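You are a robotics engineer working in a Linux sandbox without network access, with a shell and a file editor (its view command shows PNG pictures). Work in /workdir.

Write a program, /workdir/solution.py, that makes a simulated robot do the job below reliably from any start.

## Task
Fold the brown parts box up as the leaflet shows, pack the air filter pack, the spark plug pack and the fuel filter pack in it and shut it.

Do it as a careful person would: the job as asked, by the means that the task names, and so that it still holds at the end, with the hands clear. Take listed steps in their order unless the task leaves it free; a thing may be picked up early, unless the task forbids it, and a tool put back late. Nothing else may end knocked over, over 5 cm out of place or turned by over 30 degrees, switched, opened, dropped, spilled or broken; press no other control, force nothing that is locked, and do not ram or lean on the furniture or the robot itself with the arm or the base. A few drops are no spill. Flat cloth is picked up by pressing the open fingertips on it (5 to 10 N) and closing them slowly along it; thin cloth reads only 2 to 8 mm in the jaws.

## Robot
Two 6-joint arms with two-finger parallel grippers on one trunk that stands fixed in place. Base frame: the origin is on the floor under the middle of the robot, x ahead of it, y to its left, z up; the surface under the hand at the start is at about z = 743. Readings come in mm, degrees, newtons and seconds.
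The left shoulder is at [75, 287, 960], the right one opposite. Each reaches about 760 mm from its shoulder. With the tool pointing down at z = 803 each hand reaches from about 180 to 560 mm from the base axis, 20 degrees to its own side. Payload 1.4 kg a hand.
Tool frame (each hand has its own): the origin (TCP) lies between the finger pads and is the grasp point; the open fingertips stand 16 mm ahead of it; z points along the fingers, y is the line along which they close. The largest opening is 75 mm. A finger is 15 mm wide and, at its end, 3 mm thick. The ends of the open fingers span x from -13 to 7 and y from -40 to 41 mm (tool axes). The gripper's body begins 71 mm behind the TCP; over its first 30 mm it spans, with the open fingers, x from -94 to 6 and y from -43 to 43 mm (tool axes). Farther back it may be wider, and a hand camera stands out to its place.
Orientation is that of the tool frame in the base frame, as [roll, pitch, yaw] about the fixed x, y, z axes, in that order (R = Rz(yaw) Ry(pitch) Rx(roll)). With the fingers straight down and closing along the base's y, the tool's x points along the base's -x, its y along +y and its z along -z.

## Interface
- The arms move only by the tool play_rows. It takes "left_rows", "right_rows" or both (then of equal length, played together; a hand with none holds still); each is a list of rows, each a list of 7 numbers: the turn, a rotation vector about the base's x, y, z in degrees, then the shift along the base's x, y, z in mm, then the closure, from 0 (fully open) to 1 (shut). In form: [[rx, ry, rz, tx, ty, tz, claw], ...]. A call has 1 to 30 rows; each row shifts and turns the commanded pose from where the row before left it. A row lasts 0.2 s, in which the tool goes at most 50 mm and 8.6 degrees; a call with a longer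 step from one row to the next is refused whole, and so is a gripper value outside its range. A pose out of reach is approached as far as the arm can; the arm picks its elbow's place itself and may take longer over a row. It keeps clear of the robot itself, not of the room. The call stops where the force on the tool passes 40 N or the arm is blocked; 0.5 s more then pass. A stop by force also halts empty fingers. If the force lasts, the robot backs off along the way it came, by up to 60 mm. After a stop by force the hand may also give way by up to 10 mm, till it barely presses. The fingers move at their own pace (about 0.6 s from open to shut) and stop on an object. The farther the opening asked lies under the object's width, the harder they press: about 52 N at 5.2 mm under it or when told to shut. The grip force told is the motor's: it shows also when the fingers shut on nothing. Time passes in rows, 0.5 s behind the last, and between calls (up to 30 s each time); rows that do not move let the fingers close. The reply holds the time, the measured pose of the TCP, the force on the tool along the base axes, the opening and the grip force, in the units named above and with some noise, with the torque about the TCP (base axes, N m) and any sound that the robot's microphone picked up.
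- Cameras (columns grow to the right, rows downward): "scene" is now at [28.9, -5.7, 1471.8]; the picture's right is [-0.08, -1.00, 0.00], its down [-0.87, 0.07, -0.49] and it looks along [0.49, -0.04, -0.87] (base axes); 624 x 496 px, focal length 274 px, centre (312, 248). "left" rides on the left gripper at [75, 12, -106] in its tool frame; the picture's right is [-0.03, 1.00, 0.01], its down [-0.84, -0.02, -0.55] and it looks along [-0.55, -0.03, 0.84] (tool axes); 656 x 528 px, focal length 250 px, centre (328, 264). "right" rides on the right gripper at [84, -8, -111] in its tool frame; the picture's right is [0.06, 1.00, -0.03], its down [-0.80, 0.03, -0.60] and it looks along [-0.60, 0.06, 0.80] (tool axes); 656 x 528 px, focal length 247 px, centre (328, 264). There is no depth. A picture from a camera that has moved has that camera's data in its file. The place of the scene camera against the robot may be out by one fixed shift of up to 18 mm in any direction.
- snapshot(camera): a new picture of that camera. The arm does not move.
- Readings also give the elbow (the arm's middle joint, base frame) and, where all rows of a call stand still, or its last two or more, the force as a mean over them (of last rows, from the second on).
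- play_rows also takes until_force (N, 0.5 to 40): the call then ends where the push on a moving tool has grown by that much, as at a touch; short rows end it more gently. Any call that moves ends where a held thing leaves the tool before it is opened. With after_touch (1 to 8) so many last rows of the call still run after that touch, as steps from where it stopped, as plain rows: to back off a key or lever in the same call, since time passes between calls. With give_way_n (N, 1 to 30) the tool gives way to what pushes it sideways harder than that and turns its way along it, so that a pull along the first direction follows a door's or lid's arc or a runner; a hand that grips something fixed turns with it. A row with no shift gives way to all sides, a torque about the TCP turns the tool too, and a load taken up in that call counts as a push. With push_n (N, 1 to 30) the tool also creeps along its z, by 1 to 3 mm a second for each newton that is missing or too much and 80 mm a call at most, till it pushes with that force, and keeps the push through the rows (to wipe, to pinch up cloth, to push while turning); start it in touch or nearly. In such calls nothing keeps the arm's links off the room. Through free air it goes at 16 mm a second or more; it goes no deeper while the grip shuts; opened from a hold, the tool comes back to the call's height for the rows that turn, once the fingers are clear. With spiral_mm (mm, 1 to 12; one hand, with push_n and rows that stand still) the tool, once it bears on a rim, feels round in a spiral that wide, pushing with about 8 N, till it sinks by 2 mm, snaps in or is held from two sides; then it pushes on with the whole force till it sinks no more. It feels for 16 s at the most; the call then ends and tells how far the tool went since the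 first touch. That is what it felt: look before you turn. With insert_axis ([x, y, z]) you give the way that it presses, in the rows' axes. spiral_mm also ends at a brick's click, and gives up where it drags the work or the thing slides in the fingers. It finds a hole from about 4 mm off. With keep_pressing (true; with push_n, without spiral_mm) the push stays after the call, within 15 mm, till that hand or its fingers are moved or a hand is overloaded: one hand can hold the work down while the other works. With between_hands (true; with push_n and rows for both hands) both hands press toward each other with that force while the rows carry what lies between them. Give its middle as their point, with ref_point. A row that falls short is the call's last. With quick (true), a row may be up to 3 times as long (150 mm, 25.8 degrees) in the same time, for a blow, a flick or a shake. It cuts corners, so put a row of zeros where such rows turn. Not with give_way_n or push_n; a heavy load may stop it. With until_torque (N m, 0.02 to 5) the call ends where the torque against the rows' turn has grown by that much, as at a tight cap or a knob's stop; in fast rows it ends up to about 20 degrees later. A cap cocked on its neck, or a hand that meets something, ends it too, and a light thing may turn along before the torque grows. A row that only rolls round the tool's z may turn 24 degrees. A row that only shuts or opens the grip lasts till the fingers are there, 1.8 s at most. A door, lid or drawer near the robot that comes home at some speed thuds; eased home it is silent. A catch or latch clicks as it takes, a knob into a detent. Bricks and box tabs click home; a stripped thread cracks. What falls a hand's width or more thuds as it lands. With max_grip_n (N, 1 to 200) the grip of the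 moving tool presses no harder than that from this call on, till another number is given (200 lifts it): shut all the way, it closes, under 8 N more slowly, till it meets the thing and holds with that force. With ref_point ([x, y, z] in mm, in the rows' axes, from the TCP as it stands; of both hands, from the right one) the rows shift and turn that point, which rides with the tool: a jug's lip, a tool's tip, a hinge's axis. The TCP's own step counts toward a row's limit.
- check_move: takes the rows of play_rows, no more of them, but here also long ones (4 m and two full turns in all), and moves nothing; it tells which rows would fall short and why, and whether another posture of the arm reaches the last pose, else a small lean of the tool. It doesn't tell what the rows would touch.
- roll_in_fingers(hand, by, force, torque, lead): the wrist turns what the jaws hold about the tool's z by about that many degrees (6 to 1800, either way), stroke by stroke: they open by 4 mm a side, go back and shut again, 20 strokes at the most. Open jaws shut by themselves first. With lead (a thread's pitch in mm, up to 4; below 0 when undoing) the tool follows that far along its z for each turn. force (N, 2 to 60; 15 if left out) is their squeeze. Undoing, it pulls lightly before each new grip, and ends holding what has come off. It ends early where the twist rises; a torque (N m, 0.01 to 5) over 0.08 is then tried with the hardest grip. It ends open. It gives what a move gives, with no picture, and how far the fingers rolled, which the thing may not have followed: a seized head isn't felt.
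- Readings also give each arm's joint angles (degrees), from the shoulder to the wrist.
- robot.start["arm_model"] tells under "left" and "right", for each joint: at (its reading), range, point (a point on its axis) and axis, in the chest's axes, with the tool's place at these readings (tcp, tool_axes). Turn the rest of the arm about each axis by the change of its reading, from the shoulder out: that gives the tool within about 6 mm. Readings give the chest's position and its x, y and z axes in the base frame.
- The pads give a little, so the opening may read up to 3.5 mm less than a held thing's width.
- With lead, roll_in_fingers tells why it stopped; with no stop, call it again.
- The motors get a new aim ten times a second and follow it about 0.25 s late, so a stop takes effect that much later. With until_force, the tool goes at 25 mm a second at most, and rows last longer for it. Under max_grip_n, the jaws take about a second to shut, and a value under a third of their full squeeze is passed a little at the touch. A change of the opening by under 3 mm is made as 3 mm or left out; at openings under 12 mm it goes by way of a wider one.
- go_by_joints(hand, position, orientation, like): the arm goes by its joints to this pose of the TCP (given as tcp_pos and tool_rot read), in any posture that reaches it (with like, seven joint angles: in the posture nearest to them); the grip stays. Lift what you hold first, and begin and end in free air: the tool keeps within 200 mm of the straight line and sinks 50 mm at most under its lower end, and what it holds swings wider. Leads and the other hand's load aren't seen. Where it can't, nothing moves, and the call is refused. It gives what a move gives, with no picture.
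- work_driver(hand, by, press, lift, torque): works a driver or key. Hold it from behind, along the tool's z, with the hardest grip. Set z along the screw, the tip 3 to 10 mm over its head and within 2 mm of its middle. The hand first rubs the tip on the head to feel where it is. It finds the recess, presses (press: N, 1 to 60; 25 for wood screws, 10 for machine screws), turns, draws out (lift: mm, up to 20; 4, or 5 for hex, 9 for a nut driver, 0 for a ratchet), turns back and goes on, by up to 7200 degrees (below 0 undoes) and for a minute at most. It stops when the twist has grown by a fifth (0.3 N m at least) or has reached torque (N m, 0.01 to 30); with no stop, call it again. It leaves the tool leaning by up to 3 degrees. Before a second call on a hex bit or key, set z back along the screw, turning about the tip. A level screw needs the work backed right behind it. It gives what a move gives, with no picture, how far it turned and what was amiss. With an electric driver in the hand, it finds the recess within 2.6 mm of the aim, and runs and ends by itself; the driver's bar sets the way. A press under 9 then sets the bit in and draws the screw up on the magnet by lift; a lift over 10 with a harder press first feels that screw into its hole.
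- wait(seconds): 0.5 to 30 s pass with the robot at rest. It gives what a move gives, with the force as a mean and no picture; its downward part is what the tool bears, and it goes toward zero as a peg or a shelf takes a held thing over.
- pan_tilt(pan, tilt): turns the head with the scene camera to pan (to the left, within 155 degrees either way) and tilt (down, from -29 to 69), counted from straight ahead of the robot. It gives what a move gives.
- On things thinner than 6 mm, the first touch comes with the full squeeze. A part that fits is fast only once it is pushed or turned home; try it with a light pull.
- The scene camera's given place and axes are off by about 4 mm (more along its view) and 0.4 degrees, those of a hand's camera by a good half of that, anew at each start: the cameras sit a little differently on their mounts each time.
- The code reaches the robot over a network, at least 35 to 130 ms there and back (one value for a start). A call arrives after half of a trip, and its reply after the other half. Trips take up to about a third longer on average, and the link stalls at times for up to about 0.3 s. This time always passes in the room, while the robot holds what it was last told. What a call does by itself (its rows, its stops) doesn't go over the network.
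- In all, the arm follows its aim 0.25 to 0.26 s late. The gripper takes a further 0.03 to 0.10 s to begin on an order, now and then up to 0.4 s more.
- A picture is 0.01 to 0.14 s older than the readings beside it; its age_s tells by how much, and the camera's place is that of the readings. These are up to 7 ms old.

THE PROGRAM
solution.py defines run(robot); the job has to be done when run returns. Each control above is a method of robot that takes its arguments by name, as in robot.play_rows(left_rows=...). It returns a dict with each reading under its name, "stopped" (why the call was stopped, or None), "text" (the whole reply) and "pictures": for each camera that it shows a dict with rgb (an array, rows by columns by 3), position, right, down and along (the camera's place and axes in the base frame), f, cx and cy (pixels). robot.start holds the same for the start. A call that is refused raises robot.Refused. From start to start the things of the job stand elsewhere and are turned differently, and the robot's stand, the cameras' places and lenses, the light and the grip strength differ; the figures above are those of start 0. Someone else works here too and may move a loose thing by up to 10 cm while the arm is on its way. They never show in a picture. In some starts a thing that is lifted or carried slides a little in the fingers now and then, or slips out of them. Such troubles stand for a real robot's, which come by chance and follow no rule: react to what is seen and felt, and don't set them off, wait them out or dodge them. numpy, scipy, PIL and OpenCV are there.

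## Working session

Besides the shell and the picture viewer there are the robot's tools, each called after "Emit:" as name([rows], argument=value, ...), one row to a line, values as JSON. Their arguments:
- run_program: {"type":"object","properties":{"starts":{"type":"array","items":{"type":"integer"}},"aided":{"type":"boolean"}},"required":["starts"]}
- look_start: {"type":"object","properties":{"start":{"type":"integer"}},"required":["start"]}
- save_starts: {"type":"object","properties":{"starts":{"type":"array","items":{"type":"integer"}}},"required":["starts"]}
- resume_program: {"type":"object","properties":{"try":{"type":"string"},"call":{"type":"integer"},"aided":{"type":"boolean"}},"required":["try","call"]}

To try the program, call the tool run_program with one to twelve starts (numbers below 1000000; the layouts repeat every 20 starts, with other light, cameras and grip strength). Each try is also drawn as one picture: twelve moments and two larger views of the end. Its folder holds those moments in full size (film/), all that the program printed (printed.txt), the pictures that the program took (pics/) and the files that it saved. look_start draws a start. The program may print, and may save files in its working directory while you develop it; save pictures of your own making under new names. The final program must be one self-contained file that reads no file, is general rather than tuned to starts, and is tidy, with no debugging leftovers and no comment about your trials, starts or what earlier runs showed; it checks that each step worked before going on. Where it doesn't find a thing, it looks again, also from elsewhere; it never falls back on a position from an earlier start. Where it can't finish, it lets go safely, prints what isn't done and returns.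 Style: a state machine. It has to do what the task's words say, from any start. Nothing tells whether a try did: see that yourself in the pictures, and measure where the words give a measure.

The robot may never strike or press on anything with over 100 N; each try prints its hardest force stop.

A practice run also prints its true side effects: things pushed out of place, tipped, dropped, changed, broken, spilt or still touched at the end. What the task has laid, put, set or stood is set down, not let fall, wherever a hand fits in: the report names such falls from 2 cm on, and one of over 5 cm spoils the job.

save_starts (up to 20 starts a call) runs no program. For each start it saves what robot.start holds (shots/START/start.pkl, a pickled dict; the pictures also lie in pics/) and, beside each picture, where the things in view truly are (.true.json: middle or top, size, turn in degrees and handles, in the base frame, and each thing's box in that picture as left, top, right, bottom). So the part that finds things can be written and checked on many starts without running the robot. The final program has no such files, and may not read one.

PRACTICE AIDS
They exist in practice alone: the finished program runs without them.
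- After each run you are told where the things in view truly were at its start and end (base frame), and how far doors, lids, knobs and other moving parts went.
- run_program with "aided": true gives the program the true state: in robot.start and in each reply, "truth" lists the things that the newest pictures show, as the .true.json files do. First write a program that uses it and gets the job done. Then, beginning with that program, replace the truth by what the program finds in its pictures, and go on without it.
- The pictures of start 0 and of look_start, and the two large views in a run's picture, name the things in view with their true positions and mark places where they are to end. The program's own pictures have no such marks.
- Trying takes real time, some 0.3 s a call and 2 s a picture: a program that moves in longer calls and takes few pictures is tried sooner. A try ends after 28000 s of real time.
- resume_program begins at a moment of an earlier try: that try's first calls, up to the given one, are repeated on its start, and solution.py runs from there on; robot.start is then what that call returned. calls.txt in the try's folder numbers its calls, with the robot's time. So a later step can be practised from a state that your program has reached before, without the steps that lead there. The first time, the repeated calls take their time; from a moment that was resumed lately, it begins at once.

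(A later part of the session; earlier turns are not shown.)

```bash
cd /workdir && cat src/main.py src/model.py
```

```text
# ---- The job, as a state machine ----

STATES = {"survey": "finding the box and the packs", "clear": "making room", "place": "laying the box ready",
          "sides": "folding the sides up", "ears": "folding the ears in", "front": "rolling the front wall over",
          "lock": "locking its tabs", "back": "folding the back wall up", "wings": "folding the wings and the flap in",
          "lid": "standing the lid up", "pack": "packing", "shut": "shutting the lid", "press": "pressing the lid home"}
MOST_FAILURES = 7
MOST_VISITS = 14


class Job(Packer):
    """Each state does what is left of one step, checks it and names the next state."""

    def __init__(self, robot):
        super().__init__(robot)
        self.goal = None
        self.packed = []
        self.visits = Counter()

    def unfolded(self, *names):
        return [name for name in names if self.angles[name] < (50 if name[:4] in ("side", "flap") else 70)]

    def astray(self):
        return gap(self.box @ pose([0, 40, 0]), self.goal @ pose([0, 40, 0]))

    def survey(self):
        self.bench = None
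        self.calibrate(self.find_box(), self.before_robot(*WORK_POSES[0]), FAR_STANDS)
        self.seek(PACKS)
        self.bench = Bench(next(self.look_around()), self.box, self.packs.values())
        self.goal = self.choose_work_pose()
        note("goal", self.goal[:2, 3], np.degrees(self.goal[1, 0]))
        return "clear"

    def clear(self):
        zone = self.work_zone(*[self.on_the_way(self.goal, t) for t in np.linspace(0.1, 1, 10)])
        for name, pack in self.packs.items():
            if name not in self.packed and (zone & self.bench.cover([pack.corners(-5)])).any():
                self.move_pack(name, self.free_spots(name, zone | self.bench.cover(blank_shapes(self.box), 14)))
                self.seek(self.loose_packs())
                return "clear"
        return "place"

    def place(self):
        view = self.find_box()
        shift, turn = self.astray()
        note("off", round(shift), round(turn))
        if shift > 6 + self.visits["place"] or turn > 2.2 + self.visits["place"] / 4:
            self.slide(self.goal, min(11 + 2 * self.visits["place"], 22))
            return "place"
        if not any(self.angles.values()):
            self.calibrate(view, self.box, NEAR_STANDS)
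        return "sides"

    def sides(self):
        for name in self.unfolded("side+", "side-"):
            if self.angles[name] < PRIED:
                self.pry(name, self.fore, -35 - 15 * sign_of(name))
        for name in self.unfolded("side+", "side-"):
            self.fold_side(name)
        return "sides" if self.unfolded("side+", "side-") else "ears"

    def ears(self):
        for hand, ear, stop in ((self.aft, "bear", 162.0), (self.fore, "fear", 154.0)):
            names, holder = self.unfolded(ear + "-", ear + "+"), self.other(hand)
            if names:
                if hand == self.fore and self.angles["inner"] < PRIED:
                    self.pry("inner", hand, -25, 39.0)
                self.park(hand)
                self.hold(holder, (0, 70 * self.end(holder)), self.across(holder, 5, 32), 22.0)
                for name in names:
                    self.fold_ear(name, hand, stop)
                self.park(hand)
                self.let_go(holder)
                return "ears"
        return "front" if self.unfolded("front") else "lock"

    def hold_floor(self):
        self.park(self.fore)
        self.hold(self.aft, (0, 40), self.across(self.aft, 5, 38), 24.0)

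    def front(self):
        if self.angles["front"] + self.angles["rim"] + self.angles["inner"] < PRIED:
            self.pry("inner", self.fore, -25, 34.0)
        self.hold_floor()
        self.rig.clicks = 0
        if self.angles["rim"] < 25:
            self.raise_front()
            self.crease_rim()
        self.roll_front()
        self.latch_front()
        self.withdraw(self.aft)
        return "lock"

    def lock(self):
        rim, R = np.array([0, -76.5, 55.0]), self.across(self.fore)
        self.hover(self.fore, rim, R, claw=1.0)
        self.sight_box(self.fore, 7.0)
        self.confirm(self.fore, "front")
        if self.press_down(self.fore, rim, R, 28.0) < 30:
            raise Trouble("the finger has not met the top of the front wall")
        if self.rig.clicks < 2 and self.visits["lock"] < 3:
            self.hold_floor()
            self.clamp()
            self.latch_front()
            self.withdraw(self.aft)
            return "lock"
        self.rise(self.fore)
        self.confirm(self.fore, "front")
        return "wings" if self.visits["wings"] else "back"

    def ready_lid(self):
        """Sees to it that the lid lies on the bench with its three edges raised a little."""
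        if self.angles["back"] + self.angles["lid"] > 18:
            self.lay_lid()
        self.park(*HANDS)
        for name in ("wing+", "wing-", "flap"):
            if self.angles[name] < PRIED:
                if name != "flap":
                    self.turn_for_wing(name)
                self.pry(name, self.aft, 235 * abs(sign_of(name)), 32.0)

    def back(self):
        self.ready_lid()
        self.clamp()
        self.fold_back()
        self.unclamp()
        self.check_back()
        return "wings"

    def wings(self):
        self.ready_lid()
        names = self.unfolded("wing+", "wing-", "flap")
        for name in names:
            self.fold_lid_panel(name)
        return "wings" if names else "lid"

    def lid(self):
        self.raise_back()
        self.leave_lid()
        self.check_back()
        self.share_tray()
        return "pack"

    def loose_packs(self):
        return [name for name in self.slots or PACKS if name not in self.packed]

    def pack(self):
        name = self.loose_packs()[0]
        self.seek([name])
        if not self.is_boxed(name, self.packs[name]):
            self.box_pack(name)
        self.packed.append(name)
        self.judge_lid()
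        return "pack" if self.loose_packs() else "shut"

    def shut(self):
        self.raise_back()
        self.bend_lid()
        self.confirm(self.fore, "back")
        self.swing_lid()
        self.judge_lid()
        return "press" if self.angles["back"] + self.angles["lid"] > 155 else "shut"

    def press(self):
        top = np.array([0, -58.0, 54.0])
        if self.inspect() < 162:
            raise Trouble("the flap is not tucked in")
        self.hover(self.fore, top, hand_frame(), claw=1.0, height=60)
        self.sight_box(self.fore)
        self.press_down(self.fore, top, hand_frame(), 3.0 + 2 * self.visits["press"])
        if self.inspect() < 175:
            raise Trouble("the lid does not stay down")
        return "done"

    def judge_lid(self):
        """Reads from the head camera how the back wall and the lid stand."""
        self.park(*HANDS, safe=230)
        view = next(self.look_around())
        self.angles.update(self.judge(view, {"back": (*range(0, 80, 8), 88), "lid": range(0, 91, 10)}))
        if self.locate(view, 10.0) < 0.35:
            raise Trouble("the box is not where it was")

    def check_back(self):
        self.judge_lid()
        if self.angles["back"] < 20:
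            raise Trouble("the back wall has not stayed up")

    def inspect(self):
        """Measures from behind the box how far round the nearly shut lid has come; level is 180 degrees."""
        self.park(self.fore)
        self.hover(self.aft, np.array([0, 70, 165.0]), self.across(self.aft, 0, 30), claw=0.0, height=0)
        self.rig.rest()
        self.sight_box(self.aft, 10.0, ["lid"], [{"back": 87.0, "lid": lid} for lid in (68.0, 80.0, 91.0)])
        self.park(self.aft)
        return self.angles["back"] + self.angles["lid"]

    # Trouble

    def stand_clear(self):
        """Sets down what is carried, lets go and takes both hands clear, as far as that goes."""
        holder_last = sorted(HANDS, key=lambda hand: -self.arm[hand].push[2])
        for step in ([self.put_back] if self.load else []) + [partial(self.withdraw, hand) for hand in holder_last]:
            try:
                step()
            except (Trouble, self.rig.robot.Refused) as trouble:
                print(f"While letting go: {trouble}")
        self.rig.carrying = False

    def take_stock(self, state):
        """Looks at how things stand after a failure; gives the state from which to go on."""
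        if state == "survey":
            return state
        if self.slots or self.angles["back"] > 14:
            self.judge_lid()
            return state if self.loose_packs() else "press" if self.angles["back"] + self.angles["lid"] > 155 else "shut"
        if state in ("front", "lock"):
            self.angles["front"] = 45.0
        if state in ("wings", "lid"):
            self.angles["back"] = LAID
        view = self.find_box()
        if state in ("front", "lock"):
            self.angles.update(self.judge(view, {"front": range(0, 91, 15), "rim": (0, 50, 90)[self.angles["rim"] > 25:], "inner": (10, 50, 90)}))
            state = "front" if self.unfolded("front") else "lock"
        shift, turn = self.astray()
        if state in ("clear", "place") or shift > 35 or turn > 7 or abs(self.box[0, 3] - 394) > 18:
            self.seek(PACKS)
            self.visits["place"] = 0
            return "clear"
        return state


def run(robot):
    job, state, failures, failed = Job(robot), "survey", Counter(), False
    while state != "done":
        if failures[state] >= MOST_FAILURES or job.visits[state] >= MOST_VISITS:
            job.stand_clear()
            print("Not done:", ", ".join(list(STATES.values())[list(STATES).index(state):]) + ".")
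            return
        try:
            if failed:
                state, failed = job.take_stock(state), False
            job.visits[state] += 1
            state = getattr(job, state)()
        except (Trouble, robot.Refused) as trouble:
            print(f"Trouble in {STATES[state]}: {trouble}")
            failures[state] += 1
            failed = True
            job.stand_clear()
    print("The box is folded, packed and shut.")


# ---- The box as a chain of flat panels (mm; x across, y toward the lid, z up, origin mid-floor) ----

THICK = 2.8


def _mirror(points, sx, sy):
    return [(x * sx, y * sy) for x, y in points]


def _both_sides(half):
    return half + _mirror(half, -1, 1)[::-1]


def _panels():
    """name: (parent, point on the crease, outward direction, outline in the flat blank)."""
    table = {"floor": (None, (0, 0), (0, 0), _both_sides([(96.5, -81.5), (96.5, 81.5)]))}
    table["front"] = ("floor", (0, -81.5), (0, -1), _both_sides([(97.8, -81.5), (97.8, -134.5)]))
    table["rim"] = ("front", (0, -134.5), (0, -1), _both_sides([(93, -134.5), (93, -141.5)]))
    table["inner"] = ("rim", (0, -141.5), (0, -1), _both_sides([(93, -141.5), (91, -193.5)]))
    table["back"] = ("floor", (0, 81.5), (0, 1), _both_sides([(97.8, 81.5), (97.8, 135)]))
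    table["lid"] = ("back", (0, 135), (0, 1), _both_sides([(92, 135), (92, 288.5)]))
    table["flap"] = ("lid", (0, 288.5), (0, 1), _both_sides([(88, 288.5), (77, 333.5)]))
    ear = [(99.5, 78.5), (99.5, 138), (137, 138), (147.5, 119), (147.5, 78.5)]
    wing = [(91.5, 282), (137.5, 264), (137.5, 190), (128, 170), (115, 152), (105, 143), (91.5, 139)]
    for s, tag in ((1, "+"), (-1, "-")):
        side = [(96.5, -78.5), (149.5, -78.5), (149.5, 78.5), (96.5, 78.5)]
        table["side" + tag] = ("floor", (96.5 * s, 0), (s, 0), _mirror(side, s, 1))
        table["fear" + tag] = ("side" + tag, (0, -78.5), (0, -1), _mirror(ear, s, -1))
        table["bear" + tag] = ("side" + tag, (0, 78.5), (0, 1), _mirror(ear, s, 1))
        table["wing" + tag] = ("lid", (91.5 * s, 0), (s, 0), _mirror(wing, s, 1))
    return table


PANELS = _panels()
NAMES = list(PANELS)


def panel_poses(angles):
    """Each panel's map from flat-blank to box coordinates, for these fold angles."""
    out = {}
    for name, (parent, point, away, _) in PANELS.items():
        if parent is None:
            out[name] = np.eye(4)
        else:
            axis = np.array([away[1], -away[0], 0.0])
            out[name] = out[parent] @ turn_about(np.array([*point, 0.0]), axis, angles.get(name, 0.0))
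    return out


def stacked_poses(angles):
    return np.array(list(panel_poses(angles).values()))
```

```bash
cd /workdir && cat src/work.py
```

```text
# ---- The workplace ----

BENCH_Z = 742.0
SAFE = 120.0         # fingertip height over the card at which the hands travel
PARKED = (250, 420, 970)
DRAG_FLEX = 3.0      # how far a dragged fingertip trails its readings
WORK_POSES = [(396, -85, 0)] + [(x, y, yaw) for x in range(380, 409, 4) for y in range(-125, -44, 10) for yaw in range(-6, 7, 2)]
FAR_STANDS = ((-45, (15, 10), (0, (10, 100), 170)), (-10, (25, 0), (40, (-110, 200), 120)))
NEAR_STANDS = ((-45, (15, 10), (0, (10, 100), 150)), (-90, (0, 10), (100, (-80, 80), 70)),
               (0, (10, 0), (-30, (-110, 140), 80)), (-90, (0, 25), (-100, (-30, 30), 60)))


def hand_frame(yaw=0.0, lean=(0.0, 0.0)):
    """Tool orientation: turned by yaw about the vertical, then its fingers swung toward +x and +y by lean."""
    return rot([lean[1], -lean[0], 0]) @ rz(yaw) @ DOWN


def open_finger(R, toward, opening=OPENING):
    """Tip of the open finger that lies toward this direction."""
    return np.array([3.0, np.sign(R[:, 1] @ toward) * opening / 2, 16.0])


def set_of(angle):
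    """The angle to which a crease springs back from a fold."""
    return max(0.0, 0.54 * (angle - 9))


def panel_length(name):
    """How far a panel reaches from its crease."""
    _, point, away, outline = PANELS[name]
    return float(((np.array(outline) - point) @ away).max())


class Crease:
    """Polar coordinates about a panel's crease, in the box frame."""

    def __init__(self, name, angles, along=0.0):
        parent, point, away, _ = PANELS[name]
        T = panel_poses(angles)[parent]
        self.origin = apply(T, [*(np.array(point) + along * np.abs(away[::-1])), 0])
        self.out, self.up = T[:3, :3] @ [*away, 0], T[:3, 2]

    def radial(self, angle):
        return self.out * np.cos(np.radians(angle)) + self.up * np.sin(np.radians(angle))

    def tangent(self, angle):
        return self.radial(angle + 90)

    def point(self, angle, radius, off=THICK / 2):
        """A point on the panel's outer face."""
        return self.origin + radius * self.radial(angle) - off * self.tangent(angle)

    def polar(self, p, off=THICK / 2):
        a, b = (p - self.origin) @ self.out, (p - self.origin) @ self.up
        radius = np.hypot(a, b)
        return (np.degrees(np.arctan2(b, a) + off / radius) + 90) % 360 - 90, radius


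class Stance:
    """How a hand stands to a panel that it pushes with the finger lying toward the given direction."""

    def __init__(self, R, toward, radius, width=OPENING, press=0.0, lift=0.0):
        self.R, self.radius, self.width, self.press, self.lift = R, radius, width, press, lift
        self.finger = open_finger(R, toward, width)


class Workplace:
    """The two hands at the box. The box frame has x away from the robot and y toward the lid."""

    def __init__(self, robot):
        self.rig = Rig(robot)
        self.arm = self.rig.arm
        self.scene_fix = np.zeros(6)
        self.bench, self.tint = None, USUAL_TINT
        self.box = pose([0, 0, BENCH_Z])
        self.angles = dict.fromkeys(NAMES[1:], 0.0)
        self.flip = np.eye(3)            # mirrors the tool where the box frame is a mirrored one
        self.fore, self.aft = "right", "left"

    def set_box(self, place):
        mirrored = np.cos(np.radians(place[3])) < 0
        self.box = flat_pose(place) @ np.diag([-1.0 if mirrored else 1.0, 1, 1, 1])
        self.flip = np.diag([1.0, -1.0 if mirrored else 1.0, 1.0])
        self.fore, self.aft = ("left", "right") if mirrored else ("right", "left")

    @staticmethod
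    def place_of(box):
        return np.r_[box[:3, 3], np.degrees(np.arctan2(-box[0, 1], box[1, 1]))]

    def before_robot(self, x, y, yaw):
        """A box frame before the robot, with y and yaw counted toward the lid's side."""
        return np.diag([1.0, self.flip[1, 1], 1, 1]) @ flat_pose([x, y, self.box[2, 3], yaw])

    def other(self, hand):
        return self.aft if hand == self.fore else self.fore

    def end(self, hand):
        """The way along the box's y that this hand's shoulder lies."""
        return -1 if hand == self.fore else 1

    def across(self, hand, lean_x=0.0, lean_in=0.0):
        """Orientation with the jaws across the box and the camera toward the hand's shoulder."""
        return hand_frame(-90 * self.end(hand), (lean_x, -lean_in * self.end(hand)))

    def way(self, p, R, local=TIP, push=None, claw=None, frame=None, **more):
        """A way point given in the box frame."""
        B = self.box if frame is None else frame
        A, local = B[:3, :3], self.flip @ local
        return Way(tool_at(apply(B, p), A @ R @ self.flip, local), claw, None if push is None else A @ push, local, **more)

    def tip(self, hand, local=TIP):
        return apply(inv(self.box) @ self.arm[hand].true_pose(), self.flip @ local)

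    # Moving about

    def leaning(self, hand, T):
        """The pose, leaned as far as it takes to reach it."""
        arm = self.arm[hand]
        return next((P for P in arm.leans(T, TIP, 40) if arm.solve_anew(P) is not None), T)

    def rise(self, hand, height=SAFE):
        T = self.arm[hand].goal()
        lack = self.box[2, 3] + height - apply(T, TIP)[2]
        if lack > 1:
            self.rig.move(hand, [Way(T), Way(self.leaning(hand, pose(UP * lack) @ T), exact=False)])

    def card_top(self):
        return place(stacked_poses(self.angles), EDGE_OWNER, EDGE)[:, 2].max()

    def headroom(self, hand, T):
        """The height at which the fingertips pass over the raised lid on their way to T; none if it isn't in between."""
        ends = self.tip(hand)[1], apply(inv(self.box) @ T, TIP)[1]
        return self.card_top() + 45 if self.card_top() > SAFE and min(ends) < 200 < max(ends) else 0.0

    def fly(self, hand, T, claw=None):
        height = self.headroom(hand, T)
        if height:
            self.rise(hand, height)
            self.swing(hand, self.leaning(hand, pose(UP * max(0.0, self.box[2, 3] + height - apply(T, TIP)[2])) @ T), claw)
        self.swing(hand, T, claw)

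    def swing(self, hand, T, claw):
        q = self.arm[hand].solve_anew(T)
        if q is None:
            raise Trouble(f"the {hand} hand cannot reach {np.round(T[:3, 3])}")
        if not self.rig.play({hand: self.rig.joint_track(hand, q, claw)}) and self.rig.stopped:
            raise Trouble(f"the {hand} hand was stopped on its way: {self.rig.stopped}")
        self.arm[hand].trim()

    def hover(self, hand, p, R, local=TIP, claw=None, height=40.0, safe=SAFE):
        """Takes the hand up, over and down to stand above a point."""
        self.rise(hand, safe)
        self.fly(hand, self.leaning(hand, self.way([p[0], p[1], max(safe, p[2] + height)], R, local).T), claw)
        down = [self.way(p + UP * height, R, local, exact=False), Way(rows=1)]
        if self.rig.move(hand, down) and self.arm[hand].trim(8.0):
            note("trimmed", hand)
            self.rig.move(hand, down)

    def park(self, *hands, claw=None, safe=SAFE, spot=PARKED):
        tracks = {}
        for hand in hands:
            arm = self.arm[hand]
            T = pose(np.multiply(spot, (1, arm.side, 1)), DOWN)
            q = arm.solve_anew(T)
            if np.abs(q - arm.q).max() > 4 or claw not in (None, arm.claw):
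                self.rise(hand, max(safe, self.headroom(hand, T)))
                tracks[hand] = self.rig.joint_track(hand, q, claw)
        if tracks and self.rig.play(tracks):
            for hand in tracks:
                self.arm[hand].trim(10.0)

    def hold(self, hand, xy, R, force=25.0):
        """Presses the shut fingers on a flat panel."""
        p = np.array([*xy, THICK / 2])
        self.hover(hand, p, R, claw=1.0, height=45.0)
        for share in (1.0, 0.8, 0.6):
            if self.rig.move(hand, [self.way(p + UP * 6, R), self.way(p - UP * 2, R, rows=2), self.way(p, R, push=-UP * force * share)]):
                break
        note("hold", hand, self.tip(hand) - p, self.arm[hand].force)
        if not -28 < self.tip(hand)[2] < 10:
            raise Trouble("the holding finger does not rest on the card")

    def let_go(self, hand):
        """Eases a press off and lifts the hand a little."""
        T = self.arm[hand].goal()
        self.rig.move(hand, [Way(T), Way(pose(UP * 30) @ T, step=6, exact=False)])

    def withdraw(self, hand):
        """Lets go of whatever the hand presses or pinches and takes it clear."""
        arm = self.arm[hand]
        if self.tip(hand)[2] < max(SAFE + 60, self.card_top()):
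            self.rig.move(hand, [Way(arm.true_pose(), exact=False), Way(claw=max(0.0, 1 - (arm.width + 20) / OPENING)), Way(rows=3)], max_grip_n=200)
            self.let_go(hand)
        self.park(hand)

    def steer(self, hand, steps, lag=np.zeros(3)):
        """Takes a fingertip through (point, orientation, fingertip, closure) steps, making up for how far it yields."""
        for p, R, local, claw in steps:
            self.rig.move(hand, [self.way(p + lag, R, local, claw=claw, step=10, rows=2)])
            lag = np.clip(lag + 0.8 * (p - self.tip(hand, local)), -15, 15)
        return lag

    # Looking

    def look(self, camera):
        view = self.rig.look(camera)
        view.fix, view.bench, view.tint = self.scene_fix, self.bench, self.tint
        for hand in set(HANDS) - {camera}:
            view.hide(self.arm[hand])
        return view

    def look_around(self):
        """Pictures of the head camera, one way after the other, and then again with the hands elsewhere."""
        for spot in (PARKED, (300, 170, 1010)):
            self.park(*HANDS, spot=spot)
            for pan, tilt in ((0, 62), (35, 62), (-35, 62), (0, 48), (70, 62), (-70, 62)):
                self.rig.take(self.rig.robot.pan_tilt(pan=pan, tilt=tilt))
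                yield self.look("scene")

    def look_beside(self):
        """Pictures of the hands' cameras of those parts of the bench that the robot's body hides from its head."""
        for spot in (PARKED, (90, 530, 970)):
            self.park(*HANDS, spot=spot)
            self.rig.rest()
            yield from map(self.look, HANDS)

    def fit(self, view, slid, loose, guess):
        """Fits the box's place, the hand's errors and the loose fold angles to a picture; gives the share that fits, and these."""
        base, start = view.arm.base_offset if view.arm else np.zeros(6), {**self.angles, **guess}

        def model(x):
            angles = {**start, **{n: start[n] + d for n, d in zip(loose, x[9:])}}
            return self.box @ pose([x[0], x[1], 0], rz(x[2])), base + x[3:9], angles

        def poses(x):
            box, offset, angles = model(x)
            return inv(view.camera(offset)) @ box @ stacked_poses(angles)

        sigma = np.r_[slid, slid, slid / 2.5, 2 * WANDER_SIGMA, [8.0] * len(loose)]
        x = np.zeros(len(sigma))
        for reach in ((24, 16, 10, 5, 3) if view.arm else (9, 6, 4, 3, 3))[0 if slid > 4 else 2:]:
            matches, sought = match_edges(view, poses(x), reach)
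            x, e = gauss_newton(lambda x: misses(view, poses(x), matches), x, 0, sigma, max(0.6, reach / 5))
        return (np.abs(e) < 1.2).sum() / max(sought, 40), *model(x)

    def locate(self, view, slid=3.0, loose=(), guesses=({},)):
        """Takes over the best fit from some first guesses, if it is good; gives its share."""
        if 0 != self.angles["back"] < 70:
            loose = sorted({*loose, "back", "lid"})
        share, box, offset, angles = max((self.fit(view, slid, loose, guess) for guess in guesses), key=lambda fit: fit[0])
        note("locate", view.name, round(share, 2), (inv(self.box) @ box)[:2, 3], {n: round(angles[n]) for n in loose})
        if share > 0.45:
            self.box, self.angles = box, angles
            if view.arm:
                view.arm.offset = offset
        return share

    def sight_box(self, hand, slid=3.0, loose=(), guesses=({},)):
        """Makes sure of the box's place just before a hand works on it; gives the picture."""
        view, unsure = self.look(hand), [name for name, angle in self.angles.items() if 0 < angle < 45 or name in loose]
        share = self.locate(view, slid, loose, guesses)
        if share < 0.55 and max(share, self.locate(view, 8.0, unsure, guesses)) < 0.35:
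            raise Trouble("the box is not where it was")
        return view

    def sight_panel(self, hand, name):
        """The same, together with the angle of a panel that may or may not have stayed up."""
        self.sight_box(hand, 5.0, [name], [{name: 2.0}, {name: max(20.0, self.angles[name])}])

    def evidence(self, view, changes):
        """How well the edges of some panels show in a picture if they stand at these angles."""
        poses = inv(view.camera()) @ self.box @ stacked_poses({**self.angles, **changes})
        return edge_evidence(view, poses, [NAMES.index(name) for name in changes])

    def judge(self, view, ranges):
        """The fold angles, out of a range for each of some panels, that fit a picture best."""
        choices = [dict(zip(ranges, angles)) for angles in itertools.product(*ranges.values())]
        edges = np.array([self.evidence(view, choice) for choice in choices])
        regions = region_costs(view, self.box, [{**self.angles, **choice} for choice in choices])
        return choices[np.argmax(0.15 * edges - 100 * regions)]

    def confirm(self, hand, name):
        """Looks, if need be a second time from elsewhere, whether a panel has stayed where it was folded to."""
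        angles = np.arange(-45.0 * ("ear" in name), 121, 5)
        off = angles - self.angles[name]
        for again in (False, True):
            if again:
                self.rise(hand, SAFE + 60)
            view = self.sight_box(hand, loose=[PANELS[name][0]] * ("ear" in name))
            edges = np.array([self.evidence(view, {name: angle}) for angle in angles])
            note("confirm", name, round(edges[abs(off - 4) <= 17].max(), 1), round(edges[off < -35].max(), 1))
            if edges[abs(off - 4) <= 17].max() > edges[off < -35].max() / 2 - 1.5:
                return
        self.angles[name] = angles[edges.argmax()]
        raise Trouble(f"the panel {name} stands at {self.angles[name]:.0f} degrees")

    def find_box(self):
        """Finds the box with the head camera; gives the picture."""
        known, folded = self.place_of(self.box), any(self.angles.values())

        def fitting(place):
            self.set_box(place)
            return self.fit(view, 7.0, (), {})[0]

        for view in self.look_around():
            found, share = find_blank(view, known[2], {**self.angles, "back": 0.0, "lid": 0.0}, known[3], 30 if folded else 180)
            note("blank", found, share)
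            self.set_box(max(known, found, key=fitting) if folded else found)
            if share > 0.25 and (self.locate(view, 7.0) > 0.45 if self.bench else Survey(self.arm, found, self.scene_fix).add(view)):
                return view
            self.set_box(known)
        raise Trouble("the box is not to be seen")

    def calibrate(self, view, frame, stands):
        """Finds the hands' and cameras' errors from pictures of the flat blank, beginning with the head camera's."""
        survey = Survey(self.arm, self.place_of(self.box), self.scene_fix)
        survey.add(view)
        self.tint = bench_tint(view, inv(view.camera(mount=survey.scene)) @ flat_pose(survey.place) @ FLAT)
        note("tint", self.tint * 10)
        for hand in (self.aft, self.fore):
            e, seen = self.end(hand), 0
            for yaw, lean, (x, y, z) in stands:
                self.fly(hand, self.leaning(hand, self.way((x, y[e > 0], z), hand_frame(yaw * e, (lean[0], -lean[1] * e)), frame=frame).T), 0.0)
                self.rig.rest()
                seen += survey.add(self.look(hand))
            self.park(hand)
            note("calibrate", hand, seen, self.arm[hand].offset, self.arm[hand].mount, survey.place)
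            if seen < len(stands) / 2:
                raise Trouble(f"the {hand} camera does not see the box where it was")
        self.scene_fix = survey.scene
        self.set_box(survey.place)

    # Sliding the card

    def choose_work_pose(self):
        """The pose in both hands' reach at which the bench bears the box, nothing is in the way and no edge to be pried lies on the bench's edge."""
        pried = np.array([[-149.5, -20, 0], [-137.5, 235, 0], [-25, -193.5, 0], [0, 333.5, 0]])
        borne = np.array([[-80, -20, 0], [-70, 235, 0], [-15, -125, 0], [0, 265, 0]])
        swept = np.vstack([OUTLINE[::6] + 15 * OUTWARD[::6], [[130, 400, 0], [130, -270, 0], [60, 400, 0]]])

        def cost(place):
            B = self.before_robot(*place)
            return (np.linalg.norm((np.array(place) - WORK_POSES[0]) * [1, 0.3, 2]) + 1.5 * np.maximum(0, 20 - abs(self.bench.depth(apply(B, pried)) - 5)).sum()
                    + 6 * max(0, 16 - self.bench.depth(apply(B, borne)).min()) + 3 * max(0, 12 - self.bench.room(apply(B, swept)).min()))

        return self.before_robot(*min(WORK_POSES, key=cost))

    def on_the_way(self, goal, t):
        """The box frame part way to a goal, turning about the blank's middle."""
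        middle = pose([0, 70, 0])
        return self.box @ middle @ between(np.eye(4), inv(self.box @ middle) @ goal @ middle, t) @ inv(middle)

    def drag_spot(self, hand, frames):
        """A spot on the card and an orientation with which this hand can follow it through the frames."""
        level = self.before_robot(0, 0, 0)
        rows = (255, 220, 190) if hand == self.aft else (-165, -110, -45)
        places = [(x, y) for x in (0, -60, 60, -115) for y in rows if abs(x) < 90 or y > -130]
        for lean in (20, 5, -12, 32):
            for x, y in [(0, max(rows[1], -10))] if any(self.angles.values()) else places:
                R, spots = self.across(hand, lean, 15), np.array([apply(B, [x, y, THICK / 2]) for B in frames])
                ways = [self.way(apply(inv(level), p) + d, R, frame=level) for p in spots for d in ((20, -20 * self.end(hand), 0), (-25, 0, 45))]
                if self.bench.depth(spots).min() > 20 and all(self.arm[hand].solve_anew(w.T) is not None for w in ways):
                    return (x, y), self.box[:3, :3].T @ level[:3, :3] @ R
        return None

    def slide(self, goal, press, hands=HANDS):
        """Drags the card toward a new pose under pressing fingertips; the one with the shorter way presses less, or it would brake."""
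        for part in (1.0, 0.5, 0.25):
            grips = {hand: self.drag_spot(hand, [self.on_the_way(goal, t * part) for t in (0, 0.5, 1)]) for hand in hands}
            if all(grips.values()):
                break
        else:
            raise Trouble("the box lies out of reach")
        spots = {hand: np.array([*grips[hand][0], THICK / 2]) for hand in hands}

        def spot(hand, t):
            return apply(inv(self.box) @ self.on_the_way(goal, t * part), spots[hand])

        length = {hand: np.linalg.norm(spot(hand, 1) - spots[hand]) for hand in hands}
        heading = {hand: (spot(hand, 1) - spots[hand]) / max(length[hand], 8.0) for hand in hands}
        force = {hand: 4 + (press - 4) * length[hand] / max(length.values()) for hand in hands}
        drag = {hand: 0.42 * force[hand] * heading[hand] for hand in hands}
        note("slide", part, [g[0] for g in grips.values()])
        for hand in hands:
            self.hold(hand, *grips[hand], force[hand])
            spots[hand] = self.tip(hand)
        legs = int(max(length.values()) / 40) + 1
        for shares in np.split(np.linspace(0, 1, 4 * legs + 1)[1:], legs) + [(1, 1)] * 3:
            self.rig.play({hand: self.rig.track(hand, [self.way(spot(hand, t), grips[hand][1], push=drag[hand] - UP * force[hand], exact=False)
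                                                       for t in shares]) for hand in hands})
            for hand in hands:
                drag[hand] += 0.09 * (spot(hand, shares[-1]) + DRAG_FLEX * heading[hand] - self.tip(hand)) * LEVEL
                drag[hand] /= max(1.0, np.linalg.norm(drag[hand]) / (0.9 * force[hand]))
        note("slid", *[(heading[h] * length[h])[:2] for h in hands], *[d[:2] for d in drag.values()], *[(spot(h, 1) - self.tip(h))[:2] for h in hands], *[self.arm[h].force for h in hands])
        for hand in hands:
            p, R = self.tip(hand) * LEVEL + UP * THICK / 2, grips[hand][1]
            self.rig.move(hand, [self.way(p, R, push=-UP * force[hand], rows=2, exact=False), self.way(p, R), self.way(p + UP * 45, R, exact=False)])
```

```bash
cd /workdir && cat src/view.py
```

```text
# ---- Pictures ----

class View:
    """A picture with its camera; a hand camera's place follows the arm's calibration."""

    def __init__(self, picture, arm=None):
        self.rgb = np.asarray(picture["rgb"])
        self.log = np.log(self.rgb.astype(np.float32) + 6)
        self.f = float(picture["f"])
        self.centre = np.array([picture["cx"], picture["cy"]], float) - 0.5
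        u, _, vt = np.linalg.svd(np.array([picture["right"], picture["down"], picture["along"]], float).T)
        self.given = pose(picture["position"], u @ vt)
        self.arm = arm
        self.name = arm.name if arm else "scene"
        self.fix = np.zeros(6)           # the scene camera's error
        self.bench = None
        self.tint = USUAL_TINT
        self.slope = None
        self.gripper = np.zeros(self.rgb.shape[:2], np.uint8)
        if arm:
            self.state = arm.state()
            self.width = arm.width
            self.bracket = inv(arm.as_read) @ self.given
            for part in gripper_parts(self.width):
                fill(self.gripper, self, apply(self.from_tool(arm.mount), part))
            self.gripper = cv2.dilate(self.gripper, np.ones((9, 9), np.uint8))

    def hide(self, arm):
        """Masks an arm that does not carry this camera."""
        to_camera, mask = inv(self.camera()), np.zeros_like(self.gripper)
        joints = arm.state()[0]
        for part in gripper_parts(arm.width) + [HAND_CAMERA]:
            fill(mask, self, apply(to_camera @ arm.true_pose(), part))
        for a, b in zip(joints[1:5], joints[2:]):
            fill(mask, self, apply(to_camera, np.vstack([a + LINK, b + LINK])))
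        self.gripper |= cv2.dilate(mask, np.ones((7, 7), np.uint8))

    def from_tool(self, mount):
        return inv(self.bracket @ small_pose(mount))

    def camera(self, offset=None, mount=None):
        if self.arm is None:
            return self.given @ small_pose(self.fix if mount is None else mount)
        return self.arm.true_pose(self.state, offset) @ inv(self.from_tool(self.arm.mount if mount is None else mount))

    def pixels(self, Q):
        return Q[..., :2] / np.maximum(Q[..., 2:], 1.0) * self.f + self.centre

    def project(self, P):
        return self.pixels(apply(inv(self.camera()), P))

    def on_plane(self, uv, z):
        C = self.camera()
        uv = np.asarray(uv, float)
        d = np.concatenate([(uv - self.centre) / self.f, np.ones(uv.shape[:-1] + (1,))], -1) @ C[:3, :3].T
        return C[:3, 3] + d * (z - C[2, 3]) / d[..., 2:]

    def off_bench(self, uv):
        """Which pixels look past the bench's edge, where the background is darker than the card."""
        return np.ones(len(uv), bool) if self.bench is None else self.bench.depth(self.on_plane(uv, self.bench.z)) < 6


def small_pose(m):
    return pose(m[:3], rot(m[3:]))


def sample(image, uv, outside=np.nan):
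    """Bilinear samples of a float image at pixel places of any shape."""
    flat = np.clip(uv.reshape(-1, 2), -9, 9999).astype(np.float32)
    pad = (-len(flat)) % 512
    grid = np.vstack([flat, np.zeros((pad, 2), np.float32)]).reshape(-1, 512, 2)
    out = cv2.remap(image, grid, None, cv2.INTER_LINEAR, borderMode=cv2.BORDER_CONSTANT, borderValue=(outside,) * 4)
    return out.reshape((-1,) + image.shape[2:])[:len(flat)].reshape(uv.shape[:-1] + image.shape[2:])


def in_polygon(polygon, P):
    """Which of the points P[..., 2] lie in the polygon."""
    inside = np.zeros(P.shape[:-1], bool)
    for (x0, y0), (x1, y1) in zip(polygon, polygon[1:] + polygon[:1]):
        if y0 != y1:
            inside ^= ((y0 > P[..., 1]) != (y1 > P[..., 1])) & (P[..., 0] < x0 + (x1 - x0) * (P[..., 1] - y0) / (y1 - y0))
    return inside


def edge_samples(step=5.0):
    """Points along all panels' edges in the flat blank, with outward normals and panel numbers."""
    points, normals, owners = [], [], []
    for k, (_, _, _, polygon) in enumerate(PANELS.values()):
        corners = np.array(polygon, float)
        sense = np.sign(cv2.contourArea(corners.astype(np.float32), True))
        for a, b in zip(corners, np.roll(corners, -1, 0)):
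            length = np.linalg.norm(b - a)
            d = (b - a) / length
            for t in np.arange(4, length - 3, step):
                points.append([*(a + d * t), 0])
                normals.append([d[1] * sense, -d[0] * sense, 0])
                owners.append(k)
    return np.array(points), np.array(normals), np.array(owners)


EDGE, EDGE_NORMAL, EDGE_OWNER = edge_samples()
_free = ~np.any([in_polygon(p[3], (EDGE + EDGE_NORMAL * 6)[:, :2]) for p in PANELS.values()], 0)
OUTLINE, OUTWARD = EDGE[_free], EDGE_NORMAL[_free]
WALL_TOP = [NAMES.index("front"), NAMES.index("rim")]
TONES = np.array([[1 / 3, 1.5, 0], [1 / 3, -1.5, 0.7], [1 / 3, 0, -0.7]], np.float32)      # lightness, redness, yellowness
BENCH_OVER_CARD = np.array([0.15, 0.4, 0.45], np.float32)     # the bench is lighter than the card, most so in blue
USUAL_TINT = np.array([-0.7, 0.25, 0.45], np.float32)         # and less red
WARM = np.array([1, 0, -1], np.float32)


def flat_pose(b):
    return pose(b[:3], rz(b[3]))


def find_blank(view, z, angles, heading, spread):
    """Searches a picture for the panels that lie flat: [x, y, z, yaw] and the share of their outline that shows."""
    cell = 3.0
    xs, ys = np.arange(-100, 1000, cell), np.arange(-750, 750, cell)
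    grid = np.stack([*np.meshgrid(xs, ys, indexing="ij"), np.full((len(xs), len(ys)), z)], -1)
    top = sample(cv2.GaussianBlur(view.log, (0, 0), 0.7), view.project(grid))
    light = cv2.GaussianBlur(top @ (BENCH_OVER_CARD + view.tint), (0, 0), 1.0)
    gx, gy = np.gradient(light)
    warm = cv2.erode((top[..., 0] - top[..., 2] > 0.12).astype(np.uint8), np.ones((5, 5), np.uint8))
    size = np.maximum(np.hypot(gx, gy), 0.03)
    gx, gy = np.nan_to_num(gx / size * warm), np.nan_to_num(gy / size * warm)
    best = (0, None)
    flat = place(stacked_poses(angles), EDGE_OWNER[_free], OUTLINE)[:, 2] < 6
    P, N = OUTLINE[flat][::2], OUTWARD[flat][::2]
    i0, i1, j0, j1 = 100, 250, 130, 370
    for yaw in heading + np.arange(-spread, spread, 2.0):
        shifts = np.round(P @ rz(yaw).T / cell).astype(int)
        score = np.zeros((i1 - i0, j1 - j0), np.float32)
        for (di, dj, _), n in zip(shifts, N @ rz(yaw).T):
            a = max(0, -(i0 + di))
            window = (slice(i0 + di + a, i1 + di), slice(j0 + dj, j1 + dj))
            part = np.maximum(gx[window] * n[0] + gy[window] * n[1], 0) ** 2
            score[a:a + len(part)] += part
        i, j = np.unravel_index(score.argmax(), score.shape)
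        if score[i, j] > best[0]:
            best = (score[i, j], np.array([xs[i0 + i], ys[j0 + j], z, yaw]))
    return best[1], best[0] / len(P)


def place(poses, owner, P):
    """Flat-blank points carried by their panels."""
    return np.einsum("nij,nj->ni", poses[owner, :3, :3], P) + poses[owner, :3, 3]


def fill(mask, view, corners):
    """Paints a convex body, given by its corners in camera coordinates."""
    near, far = corners[corners[:, 2] < 15], corners[corners[:, 2] >= 15]
    if len(far):
        cuts = [a + (b - a) * (15 - a[2]) / (b[2] - a[2]) for a in near for b in far]
        uv = view.pixels(np.vstack([far, *cuts]))
        cv2.fillConvexPoly(mask, cv2.convexHull(np.round(np.clip(uv, -3e4, 3e4) * 4).astype(np.int32)), 1, shift=2)


def card_mask(view, poses, panels=range(len(NAMES))):
    """Where the panels, posed in camera coordinates, cover the picture."""
    mask = np.zeros(view.rgb.shape[:2], np.uint8)
    for k in panels:
        fill(mask, view, apply(poses[k], [(x, y, z) for x, y in PANELS[NAMES[k]][3] for z in (-THICK / 2, THICK / 2)]))
    return mask


def silhouette(view, poses):
    """The edge points that stand against the background: panel numbers, blank points, pixels and normals."""
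    Q = place(poses, EDGE_OWNER, EDGE)
    uv = view.pixels(Q)
    along = view.pixels(place(poses, EDGE_OWNER, EDGE + np.cross(EDGE_NORMAL, [0, 0, 1]))) - uv
    stretch = np.linalg.norm(along, axis=1)
    n = along[:, ::-1] * [1, -1] / np.maximum(stretch, 1e-9)[:, None]
    n *= np.sign(((view.pixels(place(poses, EDGE_OWNER, EDGE + EDGE_NORMAL)) - uv) * n).sum(1, keepdims=True))
    P = EDGE.copy()
    P[:, 2] = THICK / 2 * np.sign(((view.pixels(place(poses, EDGE_OWNER, EDGE + [0, 0, 1])) - uv) * n).sum(1))
    uv = view.pixels(place(poses, EDGE_OWNER, P))
    covered = (card_mask(view, poses) | view.gripper).astype(np.float32)
    ok = (Q[:, 2] > 40) & (stretch > 0.1) & (sample(view.gripper.astype(np.float32), uv, 1.0) == 0)
    for d in (2.5, 6.0):
        ok &= sample(covered, uv + n * d, 1.0) < 0.3
    return EDGE_OWNER[ok], P[ok], uv[ok], n[ok]


def match_edges(view, poses, reach):
    """Finds the card's silhouette near its expected place; gives the matches and the number looked for."""
    owner, P, uv, n = silhouette(view, poses)
    if len(P) == 0:
        return (owner, P, uv, n), 0
    along = n[:, ::-1] * [1, -1]
    s = np.arange(-reach - 2.5, reach + 2.51, 0.5)
    line, s = uv[:, None] + n[:, None] * s[None, :, None], s[5:-5]
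    image = cv2.GaussianBlur(view.log, (0, 0), 0.6 if reach < 8 else 1.2)
    colour = sum(sample(image, line + k * along[:, None]) for k in (-1.5, 0, 1.5)) / 3
    at = {d: colour[:, 5 + d:5 + d + len(s)] for d in range(-5, 6)}
    lighter = (at[2] - at[-2]) @ BENCH_OVER_CARD
    tinted = sum(at[d] - at[-d] for d in range(2, 6)) @ view.tint / 4
    darker = np.maximum(np.minimum(-lighter / 2, tinted), np.minimum(-lighter, (at[-2] - at[2]) @ WARM) * view.off_bench(uv)[:, None])
    step = np.nan_to_num(np.maximum(lighter, darker) + np.clip(tinted, -0.1, 0.15)) * (at[-2] @ WARM > 0.25)
    # The inner edge of the front wall's top is a step too, but the bench begins only a wall's thickness beyond it.
    beyond = sample(image, line[:, 5:-5] + (n * (1 + 10 * view.f / place(poses, owner, P)[:, 2:]))[:, None])
    early = np.nan_to_num((beyond - at[2]) @ (BENCH_OVER_CARD + 2 * view.tint)).clip(0) * np.isin(owner, WALL_TOP)[:, None]
    i = np.clip(np.argmax(step * (1 - 0.3 * np.abs(s) / reach) / (1 + (early / 0.3) ** 4), 1), 1, len(s) - 2)
    k = np.arange(len(i))
    a, b, c = step[k, i - 1], step[k, i], step[k, i + 1]
    shift = s[i] + 0.5 * np.clip(0.5 * (a - c) / np.minimum(a - 2 * b + c, -1e-6), -1, 1)
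    ok = (b > 0.072) & (a > 0) & (c > 0)
    return (owner[ok], P[ok], (uv + n * shift[:, None])[ok], n[ok]), len(P)


def bench_tint(view, poses):
    """The way in which the bench's hue differs from the card's, which still shows where they are equally light."""
    _, _, uv, n = silhouette(view, poses)
    step = np.nanmedian(np.vstack([sample(view.log, uv + n * d) - sample(view.log, uv - n * d) for d in (4, 5, 6, 7)]), 0)
    step -= step.mean()
    return step / max(np.linalg.norm(step), 0.08)


def misses(view, poses, matches):
    owner, P, uv, n = matches
    return ((view.pixels(place(poses, owner, P)) - uv) * n).sum(1)


def in_sight(poses, Q):
    """Which points no panel hides; all in camera coordinates."""
    clear = Q[:, 2] > 40
    for T, (_, _, _, polygon) in zip(poses, PANELS.values()):
        eye, P = inv(T)[:3, 3], apply(inv(T), Q)
        through = (P[:, 2] * eye[2] < 0) & (np.abs(P[:, 2]) > 2)
        t = eye[2] / np.where(through, eye[2] - P[:, 2], 1.0)
        clear &= ~(through & in_polygon(polygon, (eye + (P - eye) * t[:, None])[:, :2]))
    return clear


def edge_evidence(view, poses, panels):
    """How well the visible edges of some panels lie on edges of the picture; below zero if mostly they do not."""
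    if view.slope is None:
        gv, gu = np.gradient(cv2.GaussianBlur(view.log.mean(2), (0, 0), 1.2 if view.arm else 0.7))
        view.slope = np.dstack([gu, gv, view.gripper]).astype(np.float32)
    mine = np.isin(EDGE_OWNER, panels)
    owner, Q = EDGE_OWNER[mine], place(poses, EDGE_OWNER[mine], EDGE[mine])
    uv = view.pixels(Q)
    along = view.pixels(place(poses, owner, EDGE[mine] + np.cross(EDGE_NORMAL[mine], [0, 0, 1]))) - uv
    stretch = np.maximum(np.linalg.norm(along, axis=1), 1e-9)
    n = along[:, ::-1] * [1, -1] / stretch[:, None]
    scale = view.f / np.maximum(Q[:, 2], 40)
    g = sample(view.slope, uv[:, None] + (n * (0.5 + 2.2 * scale)[:, None])[:, None] * np.linspace(-1, 1, 7)[None, :, None])
    size = np.hypot(g[..., 0], g[..., 1]) + 1e-9
    fit = (np.abs((g[..., :2] * n[:, None]).sum(2) / size) ** 12 * np.clip(size / 0.025 - 0.3, 0, 1)).max(1)
    seen = in_sight(poses, Q) & (g[..., 2].sum(1) == 0)
    return float(((fit - 0.55) * np.minimum(stretch / scale, 1))[seen].sum())


def first_hits(poses, rays, panels):
    """For each ray of a camera, the depth at which it meets one of the panels, and that panel's number."""
    depth, label = np.full(len(rays), np.inf), np.full(len(rays), -1)
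    for k in panels:
        eye, way = inv(poses[k])[:3, 3], rays @ poses[k][:3, :3]
        for face in (-THICK / 2, THICK / 2):
            t = (face - eye[2]) / (way[:, 2] + 1e-12)
            hit = (t > 0) & (t < depth) & in_polygon(PANELS[NAMES[k]][3], (eye + way * t[:, None])[:, :2])
            depth[hit], label[hit] = t[hit], k
    return depth, label


def region_costs(view, box, choices):
    """For each choice of fold angles, how badly it parts the picture into faces of even colour."""
    to_camera = inv(view.camera()) @ box
    shapes = [stacked_poses(angles) for angles in choices]
    moving = np.nonzero(np.ptp(shapes, axis=0).reshape(len(NAMES), -1).max(1) > 1e-6)[0]
    step = 4 if view.arm else 1
    window = np.zeros_like(view.gripper)
    for shape in shapes:
        window |= card_mask(view, to_camera @ shape, moving)
    window = cv2.dilate(window, np.ones((6 * step + 3,) * 2, np.uint8)) > view.gripper
    rows, cols = (step * i for i in np.nonzero(window[::step, ::step]))
    rays = np.c_[(np.c_[cols, rows] - view.centre) / view.f, np.ones(len(rows))]
    colour = cv2.blur(view.log, (step, step))[rows, cols] @ TONES
    surely_card = np.min([card_mask(view, to_camera @ shape) for shape in shapes], 0) > view.gripper
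    card = np.median(view.log[surely_card], 0) @ TONES
    still_depth, still_label = first_hits(to_camera @ shapes[0], rays, set(range(len(NAMES))) - set(moving))
    foreign = np.minimum((((colour - card)[:, 1:] / 0.16) ** 2).sum(1) + (np.maximum(colour[:, 0] - card[0] - 0.25, 0) / 0.2) ** 2, 1)
    costs = []
    for shape in shapes:
        depth, label = first_hits(to_camera @ shape, rays, moving)
        label = np.where(depth < still_depth, label, still_label)
        normals = shape[:, :3, 2]
        face = np.r_[np.argmax(np.abs(normals @ normals.T) > 0.99, 1), -1][label]
        cost = np.where(face < 0, 1 - foreign, foreign).sum()
        for k in set(face) - {-1}:
            tone = colour[face == k, 0]
            cost += (np.minimum(((tone - np.median(tone)) / 0.3) ** 2, 1) - 0.15).sum()
        costs.append(cost)
    return np.array(costs) / max(len(rays), 1)


FINGER = np.array([[7, 0, 17], [7, 4, 17], [-2, 0, 17], [-2, 4, 17], [8, 0, -72], [8, 26, -72], [-60, 0, -72], [-60, 26, -72]], float)
HAND_CAMERA = np.array([[x, y, z] for x in (0, 110) for y in (-30, 30) for z in (-92, -145)], float)
LINK = np.array([[x, y, z] for x in (-36, 36) for y in (-36, 36) for z in (-36, 36)], float)


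def gripper_parts(width):
    """Corner points of the convex pieces of a hand, in its tool frame."""
    body = np.array([[x, y, z] for x in (-94, 8) for y in (-50, 50) for z in (-68, -101)], float)
    wrist = np.array([[x, y, z] for x in (-76, -12) for y in (-32, 32) for z in (-101, -215)], float)
    return [(FINGER + [0, width / 2, 0]) * [1, s, 1] for s in (-1, 1)] + [body, wrist]


def find_fingertips(view):
    """Tool points and pixels of those fingertips that stand out against their background."""
    T = view.from_tool(view.arm.mount)
    red = view.rgb[..., 0].astype(np.float32)
    out = []
    for s in (-1, 1) if view.width > 20 else (0,):
        point = np.array([5.1, s * (view.width / 2 + 1.8), 16.0])
        u, v = view.pixels(apply(T, point)).astype(int)
        window = red[v - 16:v + 22, u - 16:u + 17]
        light, dark = np.median(window[:5]), np.percentile(window[-6:], 12)
        if light < 1.6 * dark or window[:5].min() < 0.7 * light:
            continue
        fine = cv2.resize(window, None, fx=4, fy=4, interpolation=cv2.INTER_CUBIC) < (light + dark) / 2
        labels = cv2.connectedComponents(fine.astype(np.uint8))[1]
        rows, cols = np.nonzero(labels == np.bincount(labels[-8:][labels[-8:] > 0]).argmax())
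        top = rows.min()
        if top > 20:
            out.append((point, np.array([(cols[rows < top + 8].mean() + 0.5) / 4 + u - 16.5, top / 4 + v - 16.5])))
    return out


def gauss_newton(residuals, x, prior, sigma, scale, rounds=4):
    """Robust fit with a Gaussian prior; gives the parameters and the residuals."""
    x = x.copy()
    for k in range(rounds):
        e = residuals(x)
        if k % 2 == 0:
            J = np.array([(residuals(x + d) - e) / 0.02 for d in np.eye(len(x)) * 0.02]).T
        w = 1 / (1 + (e / scale) ** 2) / 1.8 ** 2
        H = J.T @ (J * w[:, None]) + np.diag(1 / sigma ** 2)
        x -= np.linalg.solve(H, J.T @ (w * e) + (x - prior) / sigma ** 2)
    return x, residuals(x)


OFFSET_SIGMA = np.array([0.7, 0.7, 0.9, 2.5, 2.5, 2.5])       # joint offsets of a start
WANDER_SIGMA = np.array([0.1, 0.1, 0.1, 0.25, 0.25, 0.25])    # and their change with posture
MOUNT_SIGMA = np.array([1.8, 1.8, 2.5, 0.25, 0.25, 0.25])
SCENE_SIGMA = np.array([8, 8, 9, 0.4, 0.4, 0.4])
FLAT = stacked_poses({})


def wrist_turn(view, B):
    """Wrist offsets that bring an uncalibrated hand camera near enough for matching the flat blank."""
    light = cv2.GaussianBlur(view.log @ (BENCH_OVER_CARD + 2 * view.tint), (0, 0), 2.5)
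    gv, gu = np.gradient(light)
    warm = cv2.erode((view.log[..., 0] - view.log[..., 2] > 0.1).astype(np.uint8), np.ones((9, 9), np.uint8))
    slope = (np.dstack([gu, gv]) * (warm / np.maximum(np.hypot(gu, gv), 0.015))[..., None]).astype(np.float32)
    P, N = apply(B, OUTLINE[::2]), OUTWARD[::2] @ B[:3, :3].T

    def score(offset):
        T = inv(view.camera(offset))
        uv = view.pixels(apply(T, P))
        n = view.pixels(apply(T, P + N)) - uv
        n /= np.maximum(np.linalg.norm(n, axis=1, keepdims=True), 1e-9)
        return (np.maximum((sample(slope, uv, 0.0) * n).sum(1), 0) ** 3).sum()

    steps = np.arange(-7, 7.1, 1.0)
    turns = np.stack(np.meshgrid(steps, steps, steps[::2]), -1).reshape(-1, 3)
    return max((view.arm.offset + np.r_[0, 0, 0, turn] for turn in turns), key=score)


def lock_on(view, T, reaches):
    """Matches the flat blank to one picture, with its pose T before the camera left free."""
    x = np.zeros(6)
    sigma = np.array([15, 15, 15, 4, 4, 4.0])
    for reach in reaches:
        view.matches, sought = match_edges(view, small_pose(x) @ T @ FLAT, reach)
        x, e = gauss_newton(lambda x: misses(view, small_pose(x) @ T @ FLAT, view.matches), x, 0, sigma, max(0.6, reach / 5))
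    return (np.abs(e) < 1.2).sum() / max(sought, 40)


class Survey:
    """Fits the flat blank's place and all cameras' errors to pictures taken of it."""

    def __init__(self, arms, place, scene):
        self.arms, self.place, self.scene = arms, np.array(place, float), scene
        self.shots = []

    def add(self, view):
        """Takes the picture in if the blank's outline is found in it."""
        view.fix = self.scene
        B = flat_pose(self.place)
        first = view.arm and not any(v.name == view.name for v in self.shots)
        share = lock_on(view, inv(view.camera(wrist_turn(view, B) if first else None)) @ B, (20, 14, 8, 4, 3) if view.arm else (5, 3, 3))
        note("survey", view.name, round(share, 2))
        if share > 0.5:
            view.tips = find_fingertips(view) if view.arm else []
            view.wander = np.zeros(6)
            self.shots.append(view)
            self.fit()
        return share > 0.5

    def fit(self):
        arms = list(self.arms.values())
        x = np.r_[np.ravel([[a.base_offset, a.mount] for a in arms]), self.scene, self.place, np.ravel([v.wander for v in self.shots])]
        prior = np.zeros(len(x))
        prior[30:34] = self.place
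        sigma = np.r_[np.tile(np.r_[OFFSET_SIGMA, MOUNT_SIGMA], 2), SCENE_SIGMA, 30, 30, 15, 8, np.tile(WANDER_SIGMA, len(self.shots))]
        memo = {}

        def errors(x, i, view):
            k = 12 * HANDS.index(view.name) if view.arm else 18
            offset, mount = x[k:k + 6] + x[34 + 6 * i:40 + 6 * i], x[k + 6:k + 12]
            key = (i, np.r_[offset, mount, x[30:34]].tobytes())
            if key not in memo:
                tips = [view.pixels(apply(view.from_tool(mount), p)) - at for p, at in view.tips] * 12
                memo[key] = np.concatenate([misses(view, inv(view.camera(offset, mount)) @ flat_pose(x[30:34]) @ FLAT, view.matches), *tips])
            return memo[key]

        for scale in (6.0, 2.0, 0.6):
            x, _ = gauss_newton(lambda x: np.concatenate([errors(x, i, v) for i, v in enumerate(self.shots)]), x, prior, sigma, scale, 2)
        for k, a in enumerate(arms):
            a.base_offset, a.mount = x[12 * k:12 * k + 6], x[12 * k + 6:12 * k + 12]
            a.offset = a.base_offset.copy()
        self.scene, self.place = x[24:30], x[30:34]
        for i, view in enumerate(self.shots):
            view.wander = x[34 + 6 * i:40 + 6 * i]
```

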